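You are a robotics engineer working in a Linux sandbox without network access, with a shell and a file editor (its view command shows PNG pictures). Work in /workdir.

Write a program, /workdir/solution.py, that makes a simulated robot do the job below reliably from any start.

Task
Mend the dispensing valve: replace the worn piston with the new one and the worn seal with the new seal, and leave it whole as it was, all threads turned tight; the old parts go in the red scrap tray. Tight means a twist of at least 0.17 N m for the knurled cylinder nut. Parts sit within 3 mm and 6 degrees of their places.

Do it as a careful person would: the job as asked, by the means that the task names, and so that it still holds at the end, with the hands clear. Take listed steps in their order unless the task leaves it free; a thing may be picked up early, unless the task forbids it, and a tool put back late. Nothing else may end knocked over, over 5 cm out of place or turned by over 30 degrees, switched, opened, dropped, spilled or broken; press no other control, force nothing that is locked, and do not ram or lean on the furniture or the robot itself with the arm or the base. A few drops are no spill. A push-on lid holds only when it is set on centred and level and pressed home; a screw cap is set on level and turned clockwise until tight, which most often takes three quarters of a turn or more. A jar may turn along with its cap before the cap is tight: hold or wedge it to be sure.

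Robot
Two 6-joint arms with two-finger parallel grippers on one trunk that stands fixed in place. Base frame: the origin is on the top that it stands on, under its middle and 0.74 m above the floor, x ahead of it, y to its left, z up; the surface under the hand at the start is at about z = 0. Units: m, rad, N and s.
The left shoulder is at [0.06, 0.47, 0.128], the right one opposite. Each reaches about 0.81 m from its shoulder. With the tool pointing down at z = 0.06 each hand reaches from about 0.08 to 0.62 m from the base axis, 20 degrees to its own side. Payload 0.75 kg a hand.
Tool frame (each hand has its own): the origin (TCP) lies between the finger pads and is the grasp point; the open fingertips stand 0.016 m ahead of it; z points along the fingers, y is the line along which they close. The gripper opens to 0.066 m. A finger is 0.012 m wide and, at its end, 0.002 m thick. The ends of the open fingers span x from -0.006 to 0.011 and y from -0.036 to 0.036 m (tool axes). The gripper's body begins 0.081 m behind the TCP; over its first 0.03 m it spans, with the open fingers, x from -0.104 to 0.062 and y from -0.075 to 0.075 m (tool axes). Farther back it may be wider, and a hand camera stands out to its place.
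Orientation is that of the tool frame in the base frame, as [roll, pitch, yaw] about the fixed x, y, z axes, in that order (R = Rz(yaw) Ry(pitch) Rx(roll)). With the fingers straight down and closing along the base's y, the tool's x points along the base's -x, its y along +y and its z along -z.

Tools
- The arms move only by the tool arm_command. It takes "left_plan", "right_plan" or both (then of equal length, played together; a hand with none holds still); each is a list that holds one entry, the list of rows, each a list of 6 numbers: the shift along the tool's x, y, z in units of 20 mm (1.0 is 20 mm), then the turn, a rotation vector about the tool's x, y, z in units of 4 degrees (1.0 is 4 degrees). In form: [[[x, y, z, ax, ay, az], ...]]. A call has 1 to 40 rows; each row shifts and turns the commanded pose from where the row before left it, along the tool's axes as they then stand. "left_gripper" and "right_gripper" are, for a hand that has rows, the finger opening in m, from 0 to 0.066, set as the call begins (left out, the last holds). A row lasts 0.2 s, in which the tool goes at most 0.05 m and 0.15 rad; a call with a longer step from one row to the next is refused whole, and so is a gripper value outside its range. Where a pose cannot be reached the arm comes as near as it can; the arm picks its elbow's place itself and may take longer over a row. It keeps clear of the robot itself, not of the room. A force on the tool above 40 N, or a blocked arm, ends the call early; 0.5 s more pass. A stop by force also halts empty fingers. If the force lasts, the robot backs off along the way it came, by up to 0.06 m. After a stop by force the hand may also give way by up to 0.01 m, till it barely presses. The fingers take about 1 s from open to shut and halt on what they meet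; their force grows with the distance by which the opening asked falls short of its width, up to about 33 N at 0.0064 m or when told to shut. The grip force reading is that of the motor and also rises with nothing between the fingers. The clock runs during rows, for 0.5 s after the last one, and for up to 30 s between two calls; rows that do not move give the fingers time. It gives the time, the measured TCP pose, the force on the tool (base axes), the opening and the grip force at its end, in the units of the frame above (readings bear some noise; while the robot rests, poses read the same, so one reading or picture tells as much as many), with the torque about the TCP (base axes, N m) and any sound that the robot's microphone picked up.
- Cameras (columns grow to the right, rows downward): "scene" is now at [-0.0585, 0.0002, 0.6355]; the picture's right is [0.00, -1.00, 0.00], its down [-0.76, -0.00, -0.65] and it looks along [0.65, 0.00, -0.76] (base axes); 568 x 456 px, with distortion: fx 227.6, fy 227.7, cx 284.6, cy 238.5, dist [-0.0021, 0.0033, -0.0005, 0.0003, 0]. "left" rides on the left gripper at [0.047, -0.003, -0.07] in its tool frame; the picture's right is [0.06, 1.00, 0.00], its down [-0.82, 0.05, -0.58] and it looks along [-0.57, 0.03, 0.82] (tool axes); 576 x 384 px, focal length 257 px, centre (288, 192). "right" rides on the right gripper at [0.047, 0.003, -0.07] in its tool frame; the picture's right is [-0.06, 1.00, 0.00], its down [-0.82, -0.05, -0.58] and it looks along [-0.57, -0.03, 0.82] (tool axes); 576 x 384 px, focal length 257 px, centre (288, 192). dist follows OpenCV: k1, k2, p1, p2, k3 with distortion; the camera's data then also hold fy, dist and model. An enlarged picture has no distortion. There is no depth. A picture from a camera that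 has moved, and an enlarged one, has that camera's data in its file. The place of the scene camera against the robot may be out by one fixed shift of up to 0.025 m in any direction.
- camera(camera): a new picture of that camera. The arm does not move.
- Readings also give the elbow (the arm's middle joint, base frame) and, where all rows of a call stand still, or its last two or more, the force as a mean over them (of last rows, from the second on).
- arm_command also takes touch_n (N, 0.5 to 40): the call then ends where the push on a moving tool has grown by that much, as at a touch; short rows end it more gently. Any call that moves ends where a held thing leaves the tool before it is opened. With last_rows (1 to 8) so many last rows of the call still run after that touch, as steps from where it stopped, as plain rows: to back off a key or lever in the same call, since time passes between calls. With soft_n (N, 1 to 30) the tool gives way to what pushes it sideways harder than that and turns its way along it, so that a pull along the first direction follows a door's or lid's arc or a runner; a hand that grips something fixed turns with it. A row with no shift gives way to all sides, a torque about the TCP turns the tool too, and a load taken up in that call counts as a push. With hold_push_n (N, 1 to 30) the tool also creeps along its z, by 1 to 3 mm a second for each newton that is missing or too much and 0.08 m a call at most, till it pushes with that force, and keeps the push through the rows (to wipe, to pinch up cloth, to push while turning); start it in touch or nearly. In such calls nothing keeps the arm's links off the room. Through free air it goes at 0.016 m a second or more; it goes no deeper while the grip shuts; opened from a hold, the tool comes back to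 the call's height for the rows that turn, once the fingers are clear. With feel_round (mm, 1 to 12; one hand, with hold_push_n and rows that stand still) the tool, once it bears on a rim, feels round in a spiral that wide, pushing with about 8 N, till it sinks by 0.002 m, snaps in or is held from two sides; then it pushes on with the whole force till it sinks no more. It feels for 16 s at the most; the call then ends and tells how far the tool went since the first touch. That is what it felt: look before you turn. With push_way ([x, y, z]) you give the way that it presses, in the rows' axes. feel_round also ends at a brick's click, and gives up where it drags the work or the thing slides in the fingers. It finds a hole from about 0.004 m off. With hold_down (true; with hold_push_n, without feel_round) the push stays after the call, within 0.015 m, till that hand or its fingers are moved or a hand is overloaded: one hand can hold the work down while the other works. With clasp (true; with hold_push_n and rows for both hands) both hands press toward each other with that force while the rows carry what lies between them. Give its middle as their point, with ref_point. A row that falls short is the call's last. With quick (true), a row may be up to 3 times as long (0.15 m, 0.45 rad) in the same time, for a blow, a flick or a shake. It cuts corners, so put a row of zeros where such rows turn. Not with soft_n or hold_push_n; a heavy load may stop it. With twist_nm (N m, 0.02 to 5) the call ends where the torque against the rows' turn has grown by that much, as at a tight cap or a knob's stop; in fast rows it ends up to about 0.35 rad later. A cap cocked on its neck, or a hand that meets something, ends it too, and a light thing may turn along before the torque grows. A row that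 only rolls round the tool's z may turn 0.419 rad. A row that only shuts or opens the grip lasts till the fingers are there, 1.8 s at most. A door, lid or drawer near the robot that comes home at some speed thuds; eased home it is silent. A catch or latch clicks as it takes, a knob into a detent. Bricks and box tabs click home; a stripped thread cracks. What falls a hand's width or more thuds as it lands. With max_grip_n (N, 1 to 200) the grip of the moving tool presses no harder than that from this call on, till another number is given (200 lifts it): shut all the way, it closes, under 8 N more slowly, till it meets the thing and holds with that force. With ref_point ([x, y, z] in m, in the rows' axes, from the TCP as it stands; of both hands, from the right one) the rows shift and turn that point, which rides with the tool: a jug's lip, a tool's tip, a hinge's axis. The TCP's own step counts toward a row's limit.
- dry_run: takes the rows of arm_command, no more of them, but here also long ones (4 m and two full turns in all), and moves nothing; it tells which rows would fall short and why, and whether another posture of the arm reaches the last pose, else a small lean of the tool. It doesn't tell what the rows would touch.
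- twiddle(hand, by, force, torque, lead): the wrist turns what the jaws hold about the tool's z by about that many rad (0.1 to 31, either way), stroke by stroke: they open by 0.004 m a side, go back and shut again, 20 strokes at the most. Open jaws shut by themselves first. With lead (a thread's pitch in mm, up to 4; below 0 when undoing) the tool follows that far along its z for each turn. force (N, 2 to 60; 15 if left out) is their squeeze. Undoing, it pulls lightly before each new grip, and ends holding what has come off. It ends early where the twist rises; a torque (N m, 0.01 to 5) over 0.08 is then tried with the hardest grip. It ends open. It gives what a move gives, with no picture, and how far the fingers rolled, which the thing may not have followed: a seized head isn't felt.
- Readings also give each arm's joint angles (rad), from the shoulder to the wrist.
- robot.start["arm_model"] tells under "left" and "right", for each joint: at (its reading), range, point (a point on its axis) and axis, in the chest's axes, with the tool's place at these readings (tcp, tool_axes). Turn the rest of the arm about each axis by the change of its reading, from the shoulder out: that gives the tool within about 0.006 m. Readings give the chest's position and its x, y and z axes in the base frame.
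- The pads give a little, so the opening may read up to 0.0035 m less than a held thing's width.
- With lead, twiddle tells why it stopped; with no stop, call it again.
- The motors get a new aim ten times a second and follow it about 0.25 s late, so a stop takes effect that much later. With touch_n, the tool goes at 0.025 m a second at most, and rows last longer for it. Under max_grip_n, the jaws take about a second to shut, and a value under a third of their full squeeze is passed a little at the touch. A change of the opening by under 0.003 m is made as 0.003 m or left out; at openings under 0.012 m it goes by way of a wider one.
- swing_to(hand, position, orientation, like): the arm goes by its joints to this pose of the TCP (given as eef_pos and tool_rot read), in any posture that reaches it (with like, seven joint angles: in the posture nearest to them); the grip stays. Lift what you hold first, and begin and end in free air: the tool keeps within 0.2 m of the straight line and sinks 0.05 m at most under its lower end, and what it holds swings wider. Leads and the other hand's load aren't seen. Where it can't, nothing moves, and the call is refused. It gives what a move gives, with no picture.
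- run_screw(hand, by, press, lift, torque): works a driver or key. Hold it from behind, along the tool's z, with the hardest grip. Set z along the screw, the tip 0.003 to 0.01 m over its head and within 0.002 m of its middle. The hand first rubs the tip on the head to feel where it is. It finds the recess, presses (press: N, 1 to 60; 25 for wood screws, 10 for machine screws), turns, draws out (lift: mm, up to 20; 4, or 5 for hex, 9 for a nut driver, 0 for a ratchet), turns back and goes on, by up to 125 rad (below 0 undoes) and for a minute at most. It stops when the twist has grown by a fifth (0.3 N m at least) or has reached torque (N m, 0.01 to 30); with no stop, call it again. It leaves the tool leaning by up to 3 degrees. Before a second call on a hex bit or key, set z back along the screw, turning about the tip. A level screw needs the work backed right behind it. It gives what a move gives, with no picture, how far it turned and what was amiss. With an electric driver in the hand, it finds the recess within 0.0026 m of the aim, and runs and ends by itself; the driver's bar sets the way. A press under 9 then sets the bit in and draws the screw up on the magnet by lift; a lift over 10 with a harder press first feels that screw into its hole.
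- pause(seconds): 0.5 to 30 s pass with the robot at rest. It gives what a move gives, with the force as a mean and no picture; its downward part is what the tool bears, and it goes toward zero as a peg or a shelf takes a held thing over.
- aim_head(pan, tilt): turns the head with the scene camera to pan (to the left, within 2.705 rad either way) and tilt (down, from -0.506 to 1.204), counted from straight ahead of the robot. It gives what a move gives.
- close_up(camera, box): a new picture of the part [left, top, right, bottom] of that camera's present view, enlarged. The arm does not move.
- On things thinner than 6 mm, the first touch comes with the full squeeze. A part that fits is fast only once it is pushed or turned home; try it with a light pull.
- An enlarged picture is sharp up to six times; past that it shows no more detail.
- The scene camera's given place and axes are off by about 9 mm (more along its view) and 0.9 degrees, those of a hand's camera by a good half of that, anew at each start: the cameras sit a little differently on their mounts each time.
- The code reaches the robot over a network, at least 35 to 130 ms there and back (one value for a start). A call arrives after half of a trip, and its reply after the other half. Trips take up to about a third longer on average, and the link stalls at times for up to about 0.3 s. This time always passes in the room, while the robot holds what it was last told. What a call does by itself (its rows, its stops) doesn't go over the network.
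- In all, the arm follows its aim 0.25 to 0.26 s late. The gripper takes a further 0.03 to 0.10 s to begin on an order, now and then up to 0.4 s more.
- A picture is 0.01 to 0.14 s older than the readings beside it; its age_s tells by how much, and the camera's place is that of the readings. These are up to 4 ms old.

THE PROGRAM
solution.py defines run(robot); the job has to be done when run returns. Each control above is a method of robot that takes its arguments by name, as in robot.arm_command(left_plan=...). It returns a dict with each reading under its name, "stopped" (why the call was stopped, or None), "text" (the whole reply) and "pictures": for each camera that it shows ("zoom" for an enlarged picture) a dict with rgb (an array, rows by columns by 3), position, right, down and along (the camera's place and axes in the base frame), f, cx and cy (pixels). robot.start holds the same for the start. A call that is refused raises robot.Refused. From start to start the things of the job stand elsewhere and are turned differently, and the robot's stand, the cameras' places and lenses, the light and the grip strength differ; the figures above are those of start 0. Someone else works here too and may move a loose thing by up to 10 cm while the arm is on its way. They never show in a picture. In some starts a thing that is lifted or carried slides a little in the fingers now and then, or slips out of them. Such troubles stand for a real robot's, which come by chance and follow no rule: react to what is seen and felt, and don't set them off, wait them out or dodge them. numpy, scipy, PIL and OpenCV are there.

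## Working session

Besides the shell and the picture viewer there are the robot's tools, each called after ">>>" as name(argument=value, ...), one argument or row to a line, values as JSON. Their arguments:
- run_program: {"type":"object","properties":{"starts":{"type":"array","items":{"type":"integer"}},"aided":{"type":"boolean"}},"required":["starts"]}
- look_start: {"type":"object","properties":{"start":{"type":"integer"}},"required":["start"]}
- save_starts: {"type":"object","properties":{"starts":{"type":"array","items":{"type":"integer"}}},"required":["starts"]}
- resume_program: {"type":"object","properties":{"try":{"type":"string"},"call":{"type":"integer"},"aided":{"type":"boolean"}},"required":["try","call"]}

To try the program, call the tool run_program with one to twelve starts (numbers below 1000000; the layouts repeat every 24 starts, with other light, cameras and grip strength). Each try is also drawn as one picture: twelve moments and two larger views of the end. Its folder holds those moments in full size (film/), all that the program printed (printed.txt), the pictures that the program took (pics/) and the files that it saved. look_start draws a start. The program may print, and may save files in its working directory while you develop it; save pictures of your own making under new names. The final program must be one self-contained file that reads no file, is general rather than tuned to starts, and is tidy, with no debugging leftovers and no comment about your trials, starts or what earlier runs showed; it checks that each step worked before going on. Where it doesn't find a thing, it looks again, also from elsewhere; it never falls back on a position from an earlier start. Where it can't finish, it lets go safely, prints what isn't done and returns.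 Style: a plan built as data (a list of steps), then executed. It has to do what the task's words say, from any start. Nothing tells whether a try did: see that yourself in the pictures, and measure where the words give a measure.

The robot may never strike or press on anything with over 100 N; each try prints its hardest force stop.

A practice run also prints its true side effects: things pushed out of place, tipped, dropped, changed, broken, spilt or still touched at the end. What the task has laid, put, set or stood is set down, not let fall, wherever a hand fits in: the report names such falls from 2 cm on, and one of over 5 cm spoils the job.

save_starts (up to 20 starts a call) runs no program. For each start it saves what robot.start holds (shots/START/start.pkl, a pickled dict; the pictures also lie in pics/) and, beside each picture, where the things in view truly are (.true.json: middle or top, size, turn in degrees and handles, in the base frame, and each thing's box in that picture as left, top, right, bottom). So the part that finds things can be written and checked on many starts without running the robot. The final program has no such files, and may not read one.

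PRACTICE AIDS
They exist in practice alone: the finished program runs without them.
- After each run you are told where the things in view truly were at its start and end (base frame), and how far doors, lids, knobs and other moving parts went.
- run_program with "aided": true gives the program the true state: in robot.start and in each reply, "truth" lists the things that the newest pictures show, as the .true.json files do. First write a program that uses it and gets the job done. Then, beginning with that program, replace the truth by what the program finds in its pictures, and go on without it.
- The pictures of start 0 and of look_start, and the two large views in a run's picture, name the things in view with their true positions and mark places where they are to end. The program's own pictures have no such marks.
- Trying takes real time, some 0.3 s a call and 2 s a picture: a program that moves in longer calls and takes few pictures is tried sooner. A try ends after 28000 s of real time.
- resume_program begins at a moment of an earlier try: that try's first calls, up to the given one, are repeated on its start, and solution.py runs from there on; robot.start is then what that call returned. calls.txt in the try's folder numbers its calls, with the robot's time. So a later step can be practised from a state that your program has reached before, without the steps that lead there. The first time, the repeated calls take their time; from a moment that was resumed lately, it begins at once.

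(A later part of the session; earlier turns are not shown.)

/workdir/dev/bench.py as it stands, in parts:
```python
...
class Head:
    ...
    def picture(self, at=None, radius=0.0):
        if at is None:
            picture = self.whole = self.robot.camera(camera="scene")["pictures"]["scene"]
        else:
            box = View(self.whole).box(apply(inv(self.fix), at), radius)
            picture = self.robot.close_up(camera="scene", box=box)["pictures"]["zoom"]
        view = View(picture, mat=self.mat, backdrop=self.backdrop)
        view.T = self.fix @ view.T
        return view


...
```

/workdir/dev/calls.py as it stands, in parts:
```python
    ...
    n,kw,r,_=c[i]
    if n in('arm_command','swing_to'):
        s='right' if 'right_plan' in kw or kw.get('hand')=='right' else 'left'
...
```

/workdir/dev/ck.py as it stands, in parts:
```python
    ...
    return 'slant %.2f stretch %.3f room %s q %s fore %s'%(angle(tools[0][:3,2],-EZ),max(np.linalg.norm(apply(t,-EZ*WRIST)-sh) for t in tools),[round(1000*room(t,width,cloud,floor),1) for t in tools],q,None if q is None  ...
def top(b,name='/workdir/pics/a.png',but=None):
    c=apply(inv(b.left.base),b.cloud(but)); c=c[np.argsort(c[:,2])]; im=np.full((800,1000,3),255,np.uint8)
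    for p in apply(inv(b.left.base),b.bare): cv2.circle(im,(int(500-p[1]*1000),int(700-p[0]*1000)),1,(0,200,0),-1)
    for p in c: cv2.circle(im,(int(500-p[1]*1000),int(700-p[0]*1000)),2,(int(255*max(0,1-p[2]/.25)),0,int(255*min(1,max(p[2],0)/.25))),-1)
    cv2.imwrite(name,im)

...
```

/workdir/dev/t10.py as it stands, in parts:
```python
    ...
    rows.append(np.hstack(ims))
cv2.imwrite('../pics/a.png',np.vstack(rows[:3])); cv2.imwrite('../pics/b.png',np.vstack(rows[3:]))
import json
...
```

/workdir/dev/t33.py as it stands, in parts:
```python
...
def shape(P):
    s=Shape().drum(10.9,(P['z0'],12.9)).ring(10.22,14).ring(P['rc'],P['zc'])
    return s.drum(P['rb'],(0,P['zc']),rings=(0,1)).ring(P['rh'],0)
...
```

>>> run_program(
  starts=[163,164,165,166,167,168,169,170,171,172,173,174],
)

```text
start 163: the program ran to its end; ended at 1337 s after 778 calls; force stops 1, the hardest at 40 N; side effects: none; picture: runs/056_start163/film.png
truly, at the start (base frame, m): new seal middle [0.278, -0.044, 0.011], turned 94.0 degrees; new piston middle [0.295, -0.123, 0.029], turned -11.0 degrees; blue air cylinder middle [0.25, 0.1, 0.098], turned -90.0 degrees; knurled cylinder nut middle [0.25, 0.129, 0.131], turned -90.0 degrees; knurled cylinder nut middle [0.25, 0.071, 0.131], turned -90.0 degrees; scrap top [0.25, 0.365, 0.004], turned -90.0 degrees; manifold bar middle [0.222, -0.55, 0.035], turned -90.0 degrees; red scrap tray middle [0.25, 0.365, 0.014], turned -90.0 degrees; knurled coil nut middle [0.385, -0.416, 0.007], turned -90.0 degrees; blue valve coil middle [0.293, -0.335, 0.016], turned -90.0 degrees; knurled coil nut middle [0.385, -0.358, 0.007], turned -90.0 degrees; black valve coil middle [0.201, -0.335, 0.016], turned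 -90.0 degrees; valve island leaflet middle [0.559, -0.55, 0.133], turned -90.0 degrees; black valve coil middle [0.293, -0.273, 0.016], turned -90.0 degrees; knurled coil nut middle [0.385, -0.3, 0.007], turned -90.0 degrees; blue valve coil middle [0.201, -0.273, 0.016], turned -90.0 degrees
truly, at the end (base frame, m): blue air cylinder middle [0.25, 0.1, 0.098], turned -90.0 degrees; knurled cylinder nut middle [0.25, 0.129, 0.131], turned 20.0 degrees; knurled cylinder nut middle [0.25, 0.071, 0.131], turned 7.0 degrees; worn piston middle [0.257, 0.375, 0.017], turned -147.0 degrees; worn seal middle [0.21, 0.364, 0.015], turned 0.0 degrees; scrap top [0.25, 0.365, 0.004], turned -90.0 degrees; manifold bar middle [0.222, -0.55, 0.035], turned -90.0 degrees; knurled coil nut middle [0.385, -0.416, 0.007], turned -90.0 degrees; blue valve coil middle [0.293, -0.335, 0.016], turned -90.0 degrees; red scrap tray middle [0.25, 0.365, 0.014], turned -90.0 degrees; knurled coil nut middle [0.385, -0.358, 0.007], turned -90.0 degrees; black valve coil middle [0.201, -0.335, 0.016], turned -90.0 degrees; valve island leaflet middle [0.559, -0.55, 0.133], turned -90.0 degrees; black valve coil middle [0.293, -0.273, 0.016], turned -90.0 degrees; knurled coil nut middle [0.385, -0.3, 0.007], turned -90.0 degrees; blue valve coil middle [0.201, -0.273, 0.016], turned -90.0 degrees
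Trouble: the new piston is not where it was.
Trouble: the left arm was stopped: stopped in row 6 (left hand): the held thing left the tool; the commanded pose is now the measured one.
The right nut bears a twist of 0.32 N m.
The left nut bears a twist of 0.34 N m.
The valve is mended.

start 164: the program ran to its end; ended at 1159 s after 688 calls; force stops 0; side effects: none; picture: runs/056_start164/film.png
truly, at the start (base frame, m): new seal middle [0.14, 0.063, 0.011], turned 96.0 degrees; new piston middle [0.264, 0.19, 0.025], turned -148.0 degrees; blue air cylinder middle [0.3, 0.05, 0.098], turned -90.0 degrees; knurled cylinder nut middle [0.3, 0.079, 0.131], turned -90.0 degrees; knurled cylinder nut middle [0.3, 0.021, 0.131], turned -90.0 degrees; scrap top [0.3, 0.315, 0.004], turned -90.0 degrees; red scrap tray middle [0.3, 0.315, 0.014], turned -90.0 degrees; black valve coil middle [0.251, -0.385, 0.016], turned -90.0 degrees; blue valve coil middle [0.343, -0.385, 0.016], turned -90.0 degrees; manifold bar middle [0.272, -0.6, 0.035], turned -90.0 degrees; knurled coil nut middle [0.435, -0.466, 0.007], turned -90.0 degrees; blue valve coil middle [0.251, -0.323, 0.016], turned -90.0 degrees; black valve coil middle [0.343, -0.323, 0.016], turned -90.0 degrees; valve leaflet middle [0.609, 0.211, 0.133], turned -88.0 degrees; knurled coil nut middle [0.435, -0.408, 0.007], turned -90.0 degrees; knurled coil nut middle [0.435, -0.35, 0.007], turned -90.0 degrees
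truly, at the end (base frame, m): blue air cylinder middle [0.3, 0.05, 0.098], turned -90.0 degrees; knurled cylinder nut middle [0.3, 0.079, 0.131], turned 21.0 degrees; knurled cylinder nut middle [0.3, 0.021, 0.131], turned 7.0 degrees; worn piston middle [0.307, 0.301, 0.017], turned 114.0 degrees; worn seal middle [0.257, 0.313, 0.015], turned -1.0 degrees; scrap top [0.301, 0.314, 0.004], turned -90.0 degrees; black valve coil middle [0.251, -0.385, 0.016], turned -90.0 degrees; blue valve coil middle [0.343, -0.385, 0.016], turned -90.0 degrees; manifold bar middle [0.272, -0.6, 0.035], turned -90.0 degrees; blue valve coil middle [0.251, -0.323, 0.016], turned -90.0 degrees; knurled coil nut middle [0.435, -0.466, 0.007], turned -90.0 degrees; black valve coil middle [0.343, -0.323, 0.016], turned -90.0 degrees; knurled coil nut middle [0.435, -0.408, 0.007], turned -90.0 degrees; red scrap tray middle [0.301, 0.314, 0.014], turned -90.0 degrees; knurled coil nut middle [0.435, -0.35, 0.007], turned -90.0 degrees; valve island leaflet middle [0.609, -0.6, 0.133], turned -90.0 degrees
The right nut bears a twist of 0.26 N m.
The left nut bears a twist of 0.31 N m.
The valve is mended.

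start 165: the program ran to its end; ended at 1339 s after 827 calls; force stops 1, the hardest at 40 N; side effects: none; picture: runs/056_start165/film.png
truly, at the start (base frame, m): new seal middle [0.414, 0.118, 0.011], turned 157.0 degrees; new piston middle [0.331, -0.149, 0.029], turned 60.0 degrees; blue air cylinder middle [0.3, 0.05, 0.098], turned -90.0 degrees; knurled cylinder nut middle [0.3, 0.079, 0.131], turned -90.0 degrees; knurled cylinder nut middle [0.3, 0.021, 0.131], turned -90.0 degrees; scrap top [0.3, 0.315, 0.004], turned -90.0 degrees; red scrap tray middle [0.3, 0.315, 0.014], turned -90.0 degrees; black valve coil middle [0.251, -0.385, 0.016], turned -90.0 degrees; blue valve coil middle [0.343, -0.385, 0.016], turned -90.0 degrees; manifold bar middle [0.272, -0.6, 0.035], turned -90.0 degrees; valve leaflet middle [0.599, 0.181, 0.133], turned -92.0 degrees; knurled coil nut middle [0.435, -0.466, 0.007], turned -90.0 degrees; blue valve coil middle [0.251, -0.323, 0.016], turned -90.0 degrees; black valve coil middle [0.343, -0.323, 0.016], turned -90.0 degrees; knurled coil nut middle [0.435, -0.408, 0.007], turned -90.0 degrees; knurled coil nut middle [0.435, -0.35, 0.007], turned -90.0 degrees
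truly, at the end (base frame, m): blue air cylinder middle [0.3, 0.05, 0.098], turned -90.0 degrees; knurled cylinder nut middle [0.3, 0.079, 0.131], turned -5.0 degrees; knurled cylinder nut middle [0.3, 0.021, 0.131], turned -80.0 degrees; worn piston middle [0.301, 0.301, 0.017], turned 46.0 degrees; worn seal middle [0.259, 0.313, 0.015], turned 0.0 degrees; scrap top [0.3, 0.315, 0.004], turned -90.0 degrees; blue valve coil middle [0.343, -0.385, 0.016], turned -90.0 degrees; black valve coil middle [0.251, -0.385, 0.016], turned -90.0 degrees; manifold bar middle [0.272, -0.6, 0.035], turned -90.0 degrees; knurled coil nut middle [0.435, -0.466, 0.007], turned -90.0 degrees; black valve coil middle [0.343, -0.323, 0.016], turned -90.0 degrees; blue valve coil middle [0.251, -0.323, 0.016], turned -90.0 degrees; knurled coil nut middle [0.435, -0.408, 0.007], turned -90.0 degrees; red scrap tray middle [0.3, 0.315, 0.014], turned -90.0 degrees; knurled coil nut middle [0.435, -0.35, 0.007], turned -90.0 degrees; valve island leaflet middle [0.609, -0.6, 0.133], turned -90.0 degrees
Trouble: the new piston is not where it was.
Trouble: the left arm was stopped: stopped in row 7 (left hand): the held thing left the tool; the commanded pose is now the measured one.
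The right nut bears a twist of 0.27 N m.
The left nut bears a twist of 0.26 N m.
The valve is mended.

start 166: the program ran to its end; ended at 1187 s after 744 calls; force stops 0; side effects: none; picture: runs/056_start166/film.png
truly, at the start (base frame, m): new seal middle [0.327, -0.091, 0.011], turned -140.0 degrees; new piston middle [0.331, -0.043, 0.029], turned -96.0 degrees; blue air cylinder middle [0.3, 0.1, 0.098], turned -90.0 degrees; knurled cylinder nut middle [0.3, 0.129, 0.131], turned -90.0 degrees; knurled cylinder nut middle [0.3, 0.071, 0.131], turned -90.0 degrees; scrap top [0.3, 0.365, 0.004], turned -90.0 degrees; manifold bar middle [0.272, -0.55, 0.035], turned -90.0 degrees; red scrap tray middle [0.3, 0.365, 0.014], turned -90.0 degrees; black valve coil middle [0.251, -0.335, 0.016], turned -90.0 degrees; blue valve coil middle [0.343, -0.335, 0.016], turned -90.0 degrees; knurled coil nut middle [0.435, -0.416, 0.007], turned -90.0 degrees; knurled coil nut middle [0.435, -0.358, 0.007], turned -90.0 degrees; blue valve coil middle [0.251, -0.273, 0.016], turned -90.0 degrees; black valve coil middle [0.343, -0.273, 0.016], turned -90.0 degrees; knurled coil nut middle [0.435, -0.3, 0.007], turned -90.0 degrees; valve island leaflet middle [0.609, -0.55, 0.133], turned -90.0 degrees
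truly, at the end (base frame, m): blue air cylinder middle [0.3, 0.1, 0.098], turned -90.0 degrees; knurled cylinder nut middle [0.3, 0.129, 0.131], turned 22.0 degrees; knurled cylinder nut middle [0.3, 0.071, 0.131], turned 7.0 degrees; worn piston middle [0.305, 0.374, 0.017], turned -147.0 degrees; worn seal middle [0.257, 0.361, 0.015], turned 0.0 degrees; scrap top [0.3, 0.365, 0.004], turned -90.0 degrees; manifold bar middle [0.272, -0.55, 0.035], turned -90.0 degrees; red scrap tray middle [0.3, 0.365, 0.014], turned -90.0 degrees; black valve coil middle [0.251, -0.335, 0.016], turned -90.0 degrees; blue valve coil middle [0.343, -0.335, 0.016], turned -90.0 degrees; knurled coil nut middle [0.435, -0.416, 0.007], turned -90.0 degrees; knurled coil nut middle [0.435, -0.358, 0.007], turned -90.0 degrees; blue valve coil middle [0.251, -0.273, 0.016], turned -90.0 degrees; black valve coil middle [0.343, -0.273, 0.016], turned -90.0 degrees; knurled coil nut middle [0.435, -0.3, 0.007], turned -90.0 degrees; valve island leaflet middle [0.609, -0.55, 0.133], turned -90.0 degrees
Trouble: the new seal is not where it was.
The right nut bears a twist of 0.27 N m.
The left nut bears a twist of 0.28 N m.
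The valve is mended.

start 167: the program ran to its end; ended at 1299 s after 800 calls; force stops 0; side effects: none; picture: runs/056_start167/film.png
truly, at the start (base frame, m): new seal middle [0.151, 0.076, 0.011], turned -48.0 degrees; new piston middle [0.175, -0.076, 0.025], turned -119.0 degrees; blue air cylinder middle [0.25, 0.1, 0.098], turned -90.0 degrees; knurled cylinder nut middle [0.25, 0.129, 0.131], turned -90.0 degrees; knurled cylinder nut middle [0.25, 0.071, 0.131], turned -90.0 degrees; scrap top [0.25, 0.365, 0.004], turned -90.0 degrees; red scrap tray middle [0.25, 0.365, 0.014], turned -90.0 degrees; manifold bar middle [0.222, -0.55, 0.035], turned -90.0 degrees; knurled coil nut middle [0.385, -0.416, 0.007], turned -90.0 degrees; blue valve coil middle [0.293, -0.335, 0.016], turned -90.0 degrees; knurled coil nut middle [0.385, -0.358, 0.007], turned -90.0 degrees; black valve coil middle [0.201, -0.335, 0.016], turned -90.0 degrees; valve island leaflet middle [0.559, -0.55, 0.133], turned -90.0 degrees; black valve coil middle [0.293, -0.273, 0.016], turned -90.0 degrees; knurled coil nut middle [0.385, -0.3, 0.007], turned -90.0 degrees; blue valve coil middle [0.201, -0.273, 0.016], turned -90.0 degrees
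truly, at the end (base frame, m): blue air cylinder middle [0.25, 0.1, 0.098], turned -90.0 degrees; knurled cylinder nut middle [0.25, 0.129, 0.131], turned 47.0 degrees; knurled cylinder nut middle [0.25, 0.071, 0.131], turned 5.0 degrees; worn piston middle [0.252, 0.352, 0.017], turned 47.0 degrees; worn seal middle [0.21, 0.363, 0.015], turned 0.0 degrees; scrap top [0.251, 0.364, 0.004], turned -90.0 degrees; manifold bar middle [0.222, -0.55, 0.035], turned -90.0 degrees; knurled coil nut middle [0.385, -0.416, 0.007], turned -90.0 degrees; red scrap tray middle [0.251, 0.364, 0.014], turned -90.0 degrees; blue valve coil middle [0.293, -0.335, 0.016], turned -90.0 degrees; knurled coil nut middle [0.385, -0.358, 0.007], turned -90.0 degrees; black valve coil middle [0.201, -0.335, 0.016], turned -90.0 degrees; valve island leaflet middle [0.559, -0.55, 0.133], turned -90.0 degrees; black valve coil middle [0.293, -0.273, 0.016], turned -90.0 degrees; knurled coil nut middle [0.385, -0.3, 0.007], turned -90.0 degrees; blue valve coil middle [0.201, -0.273, 0.016], turned -90.0 degrees
The right nut bears a twist of 0.24 N m.
The left nut bears a twist of 0.30 N m.
The valve is mended.

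start 168: the program ran to its end; ended at 1278 s after 714 calls; force stops 0; side effects: none; picture: runs/056_start168/film.png
truly, at the start (base frame, m): new seal middle [0.4, 0.055, 0.011], turned -91.0 degrees; new piston middle [0.194, -0.207, 0.024], turned -102.0 degrees; blue air cylinder middle [0.3, 0.05, 0.098], turned -90.0 degrees; knurled cylinder nut middle [0.3, 0.079, 0.131], turned -90.0 degrees; knurled cylinder nut middle [0.3, 0.021, 0.131], turned -90.0 degrees; scrap top [0.3, 0.315, 0.004], turned -90.0 degrees; red scrap tray middle [0.3, 0.315, 0.014], turned -90.0 degrees; black valve coil middle [0.251, -0.385, 0.016], turned -90.0 degrees; blue valve coil middle [0.343, -0.385, 0.016], turned -90.0 degrees; manifold bar middle [0.272, -0.6, 0.035], turned -90.0 degrees; knurled coil nut middle [0.435, -0.466, 0.007], turned -90.0 degrees; blue valve coil middle [0.251, -0.323, 0.016], turned -90.0 degrees; black valve coil middle [0.343, -0.323, 0.016], turned -90.0 degrees; knurled coil nut middle [0.435, -0.408, 0.007], turned -90.0 degrees; knurled coil nut middle [0.435, -0.35, 0.007], turned -90.0 degrees; valve leaflet middle [0.616, 0.097, 0.133], turned -90.0 degrees
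truly, at the end (base frame, m): blue air cylinder middle [0.3, 0.05, 0.098], turned -90.0 degrees; knurled cylinder nut middle [0.3, 0.079, 0.131], turned 19.0 degrees; knurled cylinder nut middle [0.3, 0.021, 0.131], turned 5.0 degrees; worn piston middle [0.306, 0.302, 0.017], turned 96.0 degrees; worn seal middle [0.261, 0.314, 0.015], turned 0.0 degrees; scrap top [0.3, 0.315, 0.004], turned -90.0 degrees; black valve coil middle [0.251, -0.385, 0.016], turned -90.0 degrees; blue valve coil middle [0.343, -0.385, 0.016], turned -90.0 degrees; manifold bar middle [0.272, -0.6, 0.035], turned -90.0 degrees; blue valve coil middle [0.251, -0.323, 0.016], turned -90.0 degrees; knurled coil nut middle [0.435, -0.466, 0.007], turned -90.0 degrees; black valve coil middle [0.343, -0.323, 0.016], turned -90.0 degrees; knurled coil nut middle [0.435, -0.408, 0.007], turned -90.0 degrees; red scrap tray middle [0.3, 0.315, 0.014], turned -90.0 degrees; knurled coil nut middle [0.435, -0.35, 0.007], turned -90.0 degrees; valve island leaflet middle [0.609, -0.6, 0.133], turned -90.0 degrees
The right nut bears a twist of 0.32 N m.
The left nut bears a twist of 0.30 N m.
The valve is mended.

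start 169: the program ran to its end; ended at 1345 s after 804 calls; force stops 1, the hardest at 40 N; side effects: none; picture: runs/056_start169/film.png
truly, at the start (base frame, m): new seal middle [0.459, 0.02, 0.011], turned -155.0 degrees; new piston middle [0.177, -0.088, 0.029], turned 90.0 degrees; blue air cylinder middle [0.3, 0.05, 0.098], turned -90.0 degrees; knurled cylinder nut middle [0.3, 0.079, 0.131], turned -90.0 degrees; knurled cylinder nut middle [0.3, 0.021, 0.131], turned -90.0 degrees; scrap top [0.3, 0.315, 0.004], turned -90.0 degrees; red scrap tray middle [0.3, 0.315, 0.014], turned -90.0 degrees; black valve coil middle [0.251, -0.385, 0.016], turned -90.0 degrees; blue valve coil middle [0.343, -0.385, 0.016], turned -90.0 degrees; manifold bar middle [0.272, -0.6, 0.035], turned -90.0 degrees; knurled coil nut middle [0.435, -0.466, 0.007], turned -90.0 degrees; blue valve coil middle [0.251, -0.323, 0.016], turned -90.0 degrees; black valve coil middle [0.343, -0.323, 0.016], turned -90.0 degrees; knurled coil nut middle [0.435, -0.408, 0.007], turned -90.0 degrees; knurled coil nut middle [0.435, -0.35, 0.007], turned -90.0 degrees; valve leaflet middle [0.606, 0.123, 0.133], turned -91.0 degrees
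truly, at the end (base frame, m): blue air cylinder middle [0.3, 0.05, 0.098], turned -90.0 degrees; knurled cylinder nut middle [0.3, 0.079, 0.131], turned 26.0 degrees; knurled cylinder nut middle [0.3, 0.021, 0.131], turned 47.0 degrees; worn piston middle [0.299, 0.303, 0.017], turned 47.0 degrees; worn seal middle [0.259, 0.313, 0.015], turned 0.0 degrees; scrap top [0.3, 0.315, 0.004], turned -90.0 degrees; black valve coil middle [0.251, -0.385, 0.016], turned -90.0 degrees; blue valve coil middle [0.343, -0.385, 0.016], turned -90.0 degrees; manifold bar middle [0.272, -0.6, 0.035], turned -90.0 degrees; knurled coil nut middle [0.435, -0.466, 0.007], turned -90.0 degrees; blue valve coil middle [0.251, -0.323, 0.016], turned -90.0 degrees; black valve coil middle [0.343, -0.323, 0.016], turned -90.0 degrees; knurled coil nut middle [0.435, -0.408, 0.007], turned -90.0 degrees; red scrap tray middle [0.3, 0.315, 0.014], turned -90.0 degrees; knurled coil nut middle [0.435, -0.35, 0.007], turned -90.0 degrees; valve island leaflet middle [0.609, -0.6, 0.133], turned -90.0 degrees
Trouble: the left arm was stopped: stopped in row 9 (left hand): the held thing left the tool; the commanded pose is now the measured one.
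The right nut bears a twist of 0.31 N m.
The left nut bears a twist of 0.25 N m.
The valve is mended.

start 170: the program ran to its end; ended at 1361 s after 829 calls; force stops 0; side effects: none; picture: runs/056_start170/film.png
truly, at the start (base frame, m): new seal middle [0.162, -0.014, 0.011], turned 50.0 degrees; new piston middle [0.038, 0.143, 0.025], turned -120.0 degrees; blue air cylinder middle [0.25, 0.15, 0.098], turned -90.0 degrees; knurled cylinder nut middle [0.25, 0.179, 0.131], turned -90.0 degrees; knurled cylinder nut middle [0.25, 0.121, 0.131], turned -90.0 degrees; scrap top [0.25, 0.415, 0.004], turned -90.0 degrees; red scrap tray middle [0.25, 0.415, 0.014], turned -90.0 degrees; manifold bar middle [0.222, -0.5, 0.035], turned -90.0 degrees; knurled coil nut middle [0.385, -0.366, 0.007], turned -90.0 degrees; valve island leaflet middle [0.559, -0.5, 0.133], turned -90.0 degrees; blue valve coil middle [0.293, -0.285, 0.016], turned -90.0 degrees; knurled coil nut middle [0.385, -0.308, 0.007], turned -90.0 degrees; black valve coil middle [0.201, -0.285, 0.016], turned -90.0 degrees; valve leaflet middle [0.563, 0.234, 0.133], turned -89.0 degrees; knurled coil nut middle [0.385, -0.25, 0.007], turned -90.0 degrees; black valve coil middle [0.293, -0.223, 0.016], turned -90.0 degrees
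truly, at the end (base frame, m): blue air cylinder middle [0.25, 0.149, 0.098], turned -90.0 degrees; knurled cylinder nut middle [0.25, 0.179, 0.131], turned -24.0 degrees; knurled cylinder nut middle [0.25, 0.121, 0.131], turned 7.0 degrees; worn piston middle [0.266, 0.397, 0.017], turned 136.0 degrees; worn seal middle [0.23, 0.414, 0.015], turned -15.0 degrees; scrap top [0.251, 0.414, 0.004], turned -90.0 degrees; manifold bar middle [0.222, -0.5, 0.035], turned -90.0 degrees; red scrap tray middle [0.251, 0.414, 0.014], turned -90.0 degrees; knurled coil nut middle [0.385, -0.366, 0.007], turned -90.0 degrees; valve island leaflet middle [0.559, -0.5, 0.133], turned -90.0 degrees; blue valve coil middle [0.293, -0.285, 0.016], turned -90.0 degrees; knurled coil nut middle [0.385, -0.308, 0.007], turned -90.0 degrees; black valve coil middle [0.201, -0.285, 0.016], turned -90.0 degrees; knurled coil nut middle [0.385, -0.25, 0.007], turned -90.0 degrees; black valve coil middle [0.293, -0.223, 0.016], turned -90.0 degrees; blue valve coil middle [0.201, -0.223, 0.016], turned -90.0 degrees
Trouble: the left arm was stopped: stopped in row 7 (left hand): the held thing left the tool; the commanded pose is now the measured one.
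Trouble: the left nut is not where it was.
The right nut bears a twist of 0.22 N m.
Trouble: the left arm was stopped: stopped in row 7 (left hand): the held thing left the tool; the commanded pose is now the measured one.
The left nut bears a twist of 0.27 N m.
The valve is mended.

start 171: the program ran to its end; ended at 1317 s after 778 calls; force stops 0; side effects: none; picture: runs/056_start171/film.png
truly, at the start (base frame, m): new seal middle [0.329, -0.226, 0.011], turned -100.0 degrees; new piston middle [0.372, 0.138, 0.029], turned -130.0 degrees; blue air cylinder middle [0.3, 0.05, 0.098], turned -90.0 degrees; knurled cylinder nut middle [0.3, 0.079, 0.131], turned -90.0 degrees; knurled cylinder nut middle [0.3, 0.021, 0.131], turned -90.0 degrees; scrap top [0.3, 0.315, 0.004], turned -90.0 degrees; piston holder middle [0.4, -0.085, 0.019], turned -90.0 degrees; red scrap tray middle [0.3, 0.315, 0.014], turned -90.0 degrees; valve leaflet middle [0.576, -0.014, 0.133], turned -93.0 degrees; blue valve coil middle [0.252, -0.323, 0.016], turned -90.0 degrees; black valve coil middle [0.344, -0.323, 0.016], turned -90.0 degrees; black valve coil middle [0.252, -0.385, 0.016], turned -90.0 degrees; blue valve coil middle [0.344, -0.385, 0.016], turned -90.0 degrees; knurled coil nut middle [0.435, -0.35, 0.007], turned -90.0 degrees
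truly, at the end (base frame, m): blue air cylinder middle [0.3, 0.05, 0.098], turned -90.0 degrees; knurled cylinder nut middle [0.3, 0.079, 0.131], turned 17.0 degrees; knurled cylinder nut middle [0.3, 0.021, 0.131], turned 1.0 degrees; worn piston middle [0.299, 0.303, 0.017], turned 46.0 degrees; worn seal middle [0.256, 0.313, 0.015], turned 0.0 degrees; scrap top [0.3, 0.315, 0.004], turned -90.0 degrees; black valve coil middle [0.252, -0.385, 0.016], turned -90.0 degrees; blue valve coil middle [0.344, -0.385, 0.016], turned -90.0 degrees; manifold bar middle [0.272, -0.6, 0.035], turned -90.0 degrees; blue valve coil middle [0.252, -0.323, 0.016], turned -90.0 degrees; knurled coil nut middle [0.435, -0.466, 0.007], turned -90.0 degrees; black valve coil middle [0.344, -0.323, 0.016], turned -90.0 degrees; knurled coil nut middle [0.435, -0.408, 0.007], turned -90.0 degrees; red scrap tray middle [0.3, 0.315, 0.014], turned -90.0 degrees; knurled coil nut middle [0.435, -0.35, 0.007], turned -90.0 degrees; valve island leaflet middle [0.609, -0.6, 0.133], turned -90.0 degrees
Trouble: the new seal is not where it was.
The right nut bears a twist of 0.27 N m.
The left nut bears a twist of 0.30 N m.
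The valve is mended.

start 172: the program ran to its end; ended at 1139 s after 722 calls; force stops 0; side effects: none; picture: runs/056_start172/film.png
truly, at the start (base frame, m): new seal middle [0.26, -0.095, 0.011], turned -114.0 degrees; new piston middle [0.229, -0.01, 0.029], turned 167.0 degrees; blue air cylinder middle [0.3, 0.05, 0.098], turned -90.0 degrees; knurled cylinder nut middle [0.3, 0.079, 0.131], turned -90.0 degrees; knurled cylinder nut middle [0.3, 0.021, 0.131], turned -90.0 degrees; scrap top [0.3, 0.315, 0.004], turned -90.0 degrees; red scrap tray middle [0.3, 0.315, 0.014], turned -90.0 degrees; black valve coil middle [0.251, -0.385, 0.016], turned -90.0 degrees; blue valve coil middle [0.343, -0.385, 0.016], turned -90.0 degrees; manifold bar middle [0.272, -0.6, 0.035], turned -90.0 degrees; knurled coil nut middle [0.435, -0.466, 0.007], turned -90.0 degrees; blue valve coil middle [0.251, -0.323, 0.016], turned -90.0 degrees; black valve coil middle [0.343, -0.323, 0.016], turned -90.0 degrees; knurled coil nut middle [0.435, -0.408, 0.007], turned -90.0 degrees; knurled coil nut middle [0.435, -0.35, 0.007], turned -90.0 degrees; valve leaflet middle [0.599, 0.104, 0.133], turned -93.0 degrees
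truly, at the end (base frame, m): blue air cylinder middle [0.3, 0.05, 0.098], turned -90.0 degrees; knurled cylinder nut middle [0.3, 0.079, 0.131], turned 20.0 degrees; knurled cylinder nut middle [0.3, 0.021, 0.131], turned 23.0 degrees; worn piston middle [0.301, 0.303, 0.017], turned 47.0 degrees; worn seal middle [0.342, 0.314, 0.015], turned 0.0 degrees; scrap top [0.3, 0.315, 0.004], turned -90.0 degrees; black valve coil middle [0.251, -0.385, 0.016], turned -90.0 degrees; blue valve coil middle [0.343, -0.385, 0.016], turned -90.0 degrees; manifold bar middle [0.272, -0.6, 0.035], turned -90.0 degrees; blue valve coil middle [0.251, -0.323, 0.016], turned -90.0 degrees; knurled coil nut middle [0.435, -0.466, 0.007], turned -90.0 degrees; black valve coil middle [0.343, -0.323, 0.016], turned -90.0 degrees; red scrap tray middle [0.3, 0.315, 0.014], turned -90.0 degrees; knurled coil nut middle [0.435, -0.408, 0.007], turned -90.0 degrees; knurled coil nut middle [0.435, -0.35, 0.007], turned -90.0 degrees; valve island leaflet middle [0.609, -0.6, 0.133], turned -90.0 degrees
The right nut bears a twist of 0.26 N m.
The left nut bears a twist of 0.28 N m.
The valve is mended.

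start 173: the program ran to its end; ended at 1131 s after 704 calls; force stops 0; side effects: none; picture: runs/056_start173/film.png
truly, at the start (base frame, m): new seal middle [0.195, 0.091, 0.011], turned 108.0 degrees; new piston middle [0.481, -0.107, 0.029], turned -14.0 degrees; blue air cylinder middle [0.3, 0.05, 0.098], turned -90.0 degrees; knurled cylinder nut middle [0.3, 0.079, 0.131], turned -90.0 degrees; knurled cylinder nut middle [0.3, 0.021, 0.131], turned -90.0 degrees; scrap top [0.3, 0.315, 0.004], turned -90.0 degrees; red scrap tray middle [0.3, 0.315, 0.014], turned -90.0 degrees; black valve coil middle [0.251, -0.385, 0.016], turned -90.0 degrees; blue valve coil middle [0.343, -0.385, 0.016], turned -90.0 degrees; valve leaflet middle [0.55, 0.152, 0.133], turned -90.0 degrees; manifold bar middle [0.272, -0.6, 0.035], turned -90.0 degrees; knurled coil nut middle [0.435, -0.466, 0.007], turned -90.0 degrees; blue valve coil middle [0.251, -0.323, 0.016], turned -90.0 degrees; black valve coil middle [0.343, -0.323, 0.016], turned -90.0 degrees; knurled coil nut middle [0.435, -0.408, 0.007], turned -90.0 degrees; knurled coil nut middle [0.435, -0.35, 0.007], turned -90.0 degrees
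truly, at the end (base frame, m): blue air cylinder middle [0.3, 0.051, 0.098], turned -90.0 degrees; knurled cylinder nut middle [0.3, 0.079, 0.131], turned 20.0 degrees; knurled cylinder nut middle [0.3, 0.021, 0.131], turned 94.0 degrees; worn piston middle [0.304, 0.325, 0.017], turned -148.0 degrees; worn seal middle [0.257, 0.313, 0.015], turned 0.0 degrees; scrap top [0.3, 0.315, 0.004], turned -90.0 degrees; black valve coil middle [0.251, -0.385, 0.016], turned -90.0 degrees; blue valve coil middle [0.343, -0.385, 0.016], turned -90.0 degrees; manifold bar middle [0.272, -0.6, 0.035], turned -90.0 degrees; blue valve coil middle [0.251, -0.323, 0.016], turned -90.0 degrees; knurled coil nut middle [0.435, -0.466, 0.007], turned -90.0 degrees; black valve coil middle [0.343, -0.323, 0.016], turned -90.0 degrees; red scrap tray middle [0.3, 0.315, 0.014], turned -90.0 degrees; knurled coil nut middle [0.435, -0.408, 0.007], turned -90.0 degrees; knurled coil nut middle [0.435, -0.35, 0.007], turned -90.0 degrees; valve island leaflet middle [0.609, -0.6, 0.133], turned -90.0 degrees
The right nut bears a twist of 0.32 N m.
The left nut bears a twist of 0.34 N m.
The valve is mended.

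start 174: the program ran to its end; ended at 1265 s after 772 calls; force stops 0; side effects: none; picture: runs/056_start174/film.png
truly, at the start (base frame, m): new seal middle [0.412, 0.054, 0.011], turned 123.0 degrees; new piston middle [0.179, -0.05, 0.017], turned 34.0 degrees; blue air cylinder middle [0.3, 0.05, 0.098], turned -90.0 degrees; knurled cylinder nut middle [0.3, 0.079, 0.131], turned -90.0 degrees; knurled cylinder nut middle [0.3, 0.021, 0.131], turned -90.0 degrees; scrap top [0.3, 0.315, 0.004], turned -90.0 degrees; red scrap tray middle [0.3, 0.315, 0.014], turned -90.0 degrees; black valve coil middle [0.251, -0.385, 0.016], turned -90.0 degrees; blue valve coil middle [0.343, -0.385, 0.016], turned -90.0 degrees; manifold bar middle [0.272, -0.6, 0.035], turned -90.0 degrees; knurled coil nut middle [0.435, -0.466, 0.007], turned -90.0 degrees; blue valve coil middle [0.251, -0.323, 0.016], turned -90.0 degrees; black valve coil middle [0.343, -0.323, 0.016], turned -90.0 degrees; knurled coil nut middle [0.435, -0.408, 0.007], turned -90.0 degrees; knurled coil nut middle [0.435, -0.35, 0.007], turned -90.0 degrees; valve leaflet middle [0.566, 0.016, 0.133], turned -97.0 degrees
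truly, at the end (base frame, m): blue air cylinder middle [0.3, 0.05, 0.098], turned -90.0 degrees; knurled cylinder nut middle [0.3, 0.079, 0.131], turned 19.0 degrees; knurled cylinder nut middle [0.3, 0.021, 0.131], turned 0.0 degrees; worn piston middle [0.299, 0.302, 0.017], turned 46.0 degrees; worn seal middle [0.341, 0.313, 0.015], turned 0.0 degrees; scrap top [0.3, 0.315, 0.004], turned -90.0 degrees; black valve coil middle [0.251, -0.385, 0.016], turned -90.0 degrees; blue valve coil middle [0.343, -0.385, 0.016], turned -90.0 degrees; manifold bar middle [0.272, -0.6, 0.035], turned -90.0 degrees; blue valve coil middle [0.251, -0.323, 0.016], turned -90.0 degrees; knurled coil nut middle [0.435, -0.466, 0.007], turned -90.0 degrees; black valve coil middle [0.343, -0.323, 0.016], turned -90.0 degrees; knurled coil nut middle [0.435, -0.408, 0.007], turned -90.0 degrees; red scrap tray middle [0.3, 0.315, 0.014], turned -90.0 degrees; knurled coil nut middle [0.435, -0.35, 0.007], turned -90.0 degrees; valve island leaflet middle [0.609, -0.6, 0.133], turned -90.0 degrees
Trouble: the left arm was stopped: stopped in row 8 (left hand): the held thing left the tool; the commanded pose is now the measured one.
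The right nut bears a twist of 0.29 N m.
The left nut bears a twist of 0.31 N m.
The valve is mended.
```

```bash
cd /workdir; ls runs/056_start163/film; python3 - <<'E'
import glob,cv2,json,numpy as np
tiles=[]
for s in range(163,175):
    f=sorted(glob.glob('runs/056_start%d/film/*.png'%s))
    fs=[x for x in sorted(glob.glob('runs/056_start%d/pics/*.png'%s))]
    z=[x for x in fs if 'zoom' in x][-1]
    im=cv2.imread('runs/056_start%d/film.png'%s)[600:1000,70:570]
    a=im[100:300,100:330]
    last=cv2.imread(f[11]); 
    if s==163: print([x.split('/')[-1] for x in f],last.shape)
    h,w=last.shape[:2]
    a=cv2.resize(last[int(h*.25):int(h*.65),int(w*.24):int(w*.72)],(315,210),interpolation=cv2.INTER_CUBIC)
    b=cv2.resize(cv2.imread(z),(315,210),interpolation=cv2.INTER_AREA)
    cv2.putText(a,str(s),(3,15),0,.55,(0,255,255),2)
    tiles.append(np.hstack([a,b]))
cv2.imwrite('pics/a.png',np.vstack([np.hstack(tiles[i:i+2]) for i in range(0,12,2)]))
for s in range(163,175):
    calls=[l.split() for l in open('runs/056_start%d/calls.txt'%s)]
    print(s,[(c[0],c[1]) for c in calls if c[-1]=='swing_to' and float(c[1])>60])
E
```

```text
00_0s.png
01_49s.png
02_88s.png
03_141s.png
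04_199s.png
05_317s.png
06_450s.png
07_658s.png
08_773s.png
09_958s.png
10_1120s.png
11_1337s.png
['00_0s.png', '01_49s.png', '02_88s.png', '03_141s.png', '04_199s.png', '05_317s.png', '06_450s.png', '07_658s.png', '08_773s.png', '09_958s.png', '10_1120s.png', '11_1337s.png'] (400, 640, 3)
163 [('304', '562.6'), ('372', '731.7')]
164 []
165 [('353', '577.3'), ('432', '735.7'), ('505', '861.3')]
166 []
167 [('213', '375.6')]
168 []
169 [('367', '672.7'), ('439', '815.0'), ('449', '830.4')]
170 [('95', '154.6'), ('599', '1025.7'), ('615', '1061.5')]
171 []
172 []
173 [('289', '516.1')]
174 [('244', '405.3'), ('352', '624.4')]
```

View /workdir/pics/a.png

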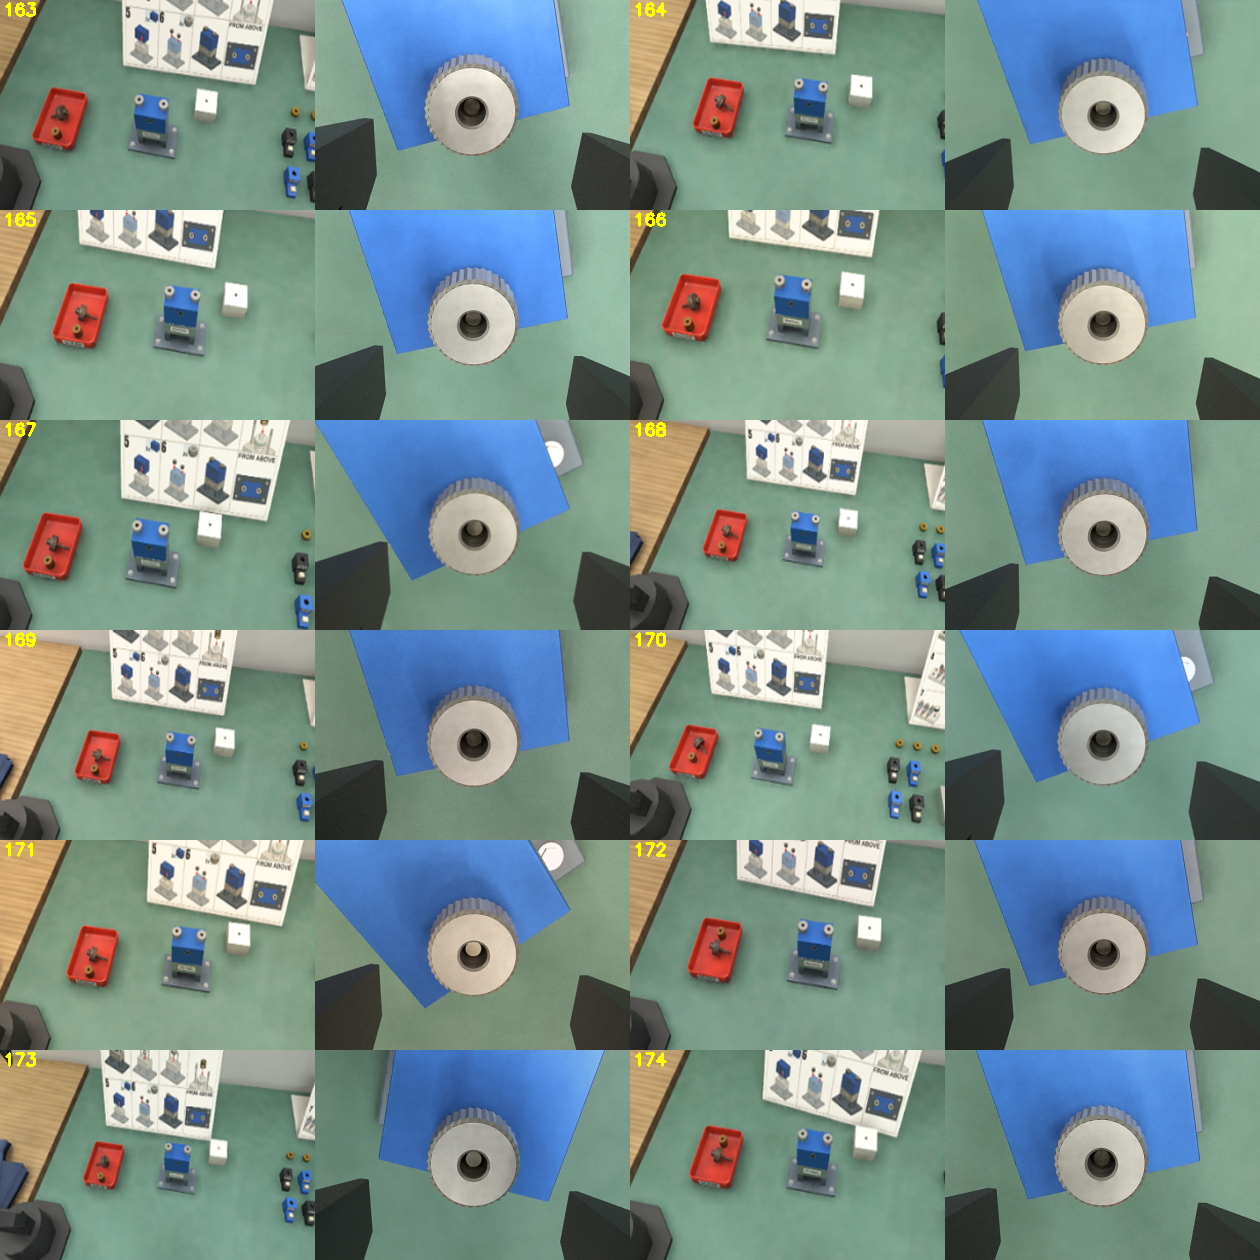

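```bash
cd /workdir; python3 - <<'E'
import glob,cv2,json,numpy as np
tiles=[]
for s in range(163,175):
    fs=sorted(glob.glob('runs/056_start%d/pics/*.png'%s))
    pick=None
    for i,f in enumerate(fs):
        if 'zoom' not in f: continue
        im=cv2.imread(f); h=cv2.cvtColor(im,cv2.COLOR_BGR2HSV)
        if im.shape[:2]==(384,576) or True:
            y=((h[...,0]>15)&(h[...,0]<35)&(h[...,1]>150)&(h[...,2]>90))
            H,W=y.shape
            if y[H//4:3*H//4,W//3:2*W//3].mean()>0.08: pick=i
    wide=[f for f in fs[:pick] if 'left' in f][-1]
    a,b=[cv2.resize(cv2.imread(f),(315,210),interpolation=cv2.INTER_AREA) for f in (wide,fs[pick])]
    cv2.putText(a,'%d %s'%(s,fs[pick][-12:-9]),(3,15),0,.55,(0,255,255),2)
    tiles.append(np.hstack([a,b]))
cv2.imwrite('pics/a.png',np.vstack([np.hstack(tiles[i:i+2]) for i in range(0,12,2)]))
rows=[]
for s,n in ((163,304),(163,372),(165,353),(165,432),(165,505),(169,367),(169,439),(169,449),(170,95),(170,599),(170,615),(174,244),(174,352)):
    calls=[l.split() for l in open('runs/056_start%d/calls.txt'%s)]
    pc=[int(c[0]) for c in calls if c[-1] in('camera','close_up')]
    fs=sorted(glob.glob('runs/056_start%d/pics/*.png'%s))[3:]
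    k=np.searchsorted(pc,n)
    t=[cv2.resize(cv2.imread(f),(210,140),interpolation=cv2.INTER_AREA) for f in fs[k-1:k+2]]
    cv2.putText(t[0],'%d c%d'%(s,n),(3,15),0,.55,(0,255,255),2)
    rows.append(np.hstack(t))
rows.append(rows[0]*0)
cv2.imwrite('pics/b.png',np.vstack([np.hstack(rows[i:i+2]) for i in range(0,14,2)]))
E
```

```text
(no output)
```

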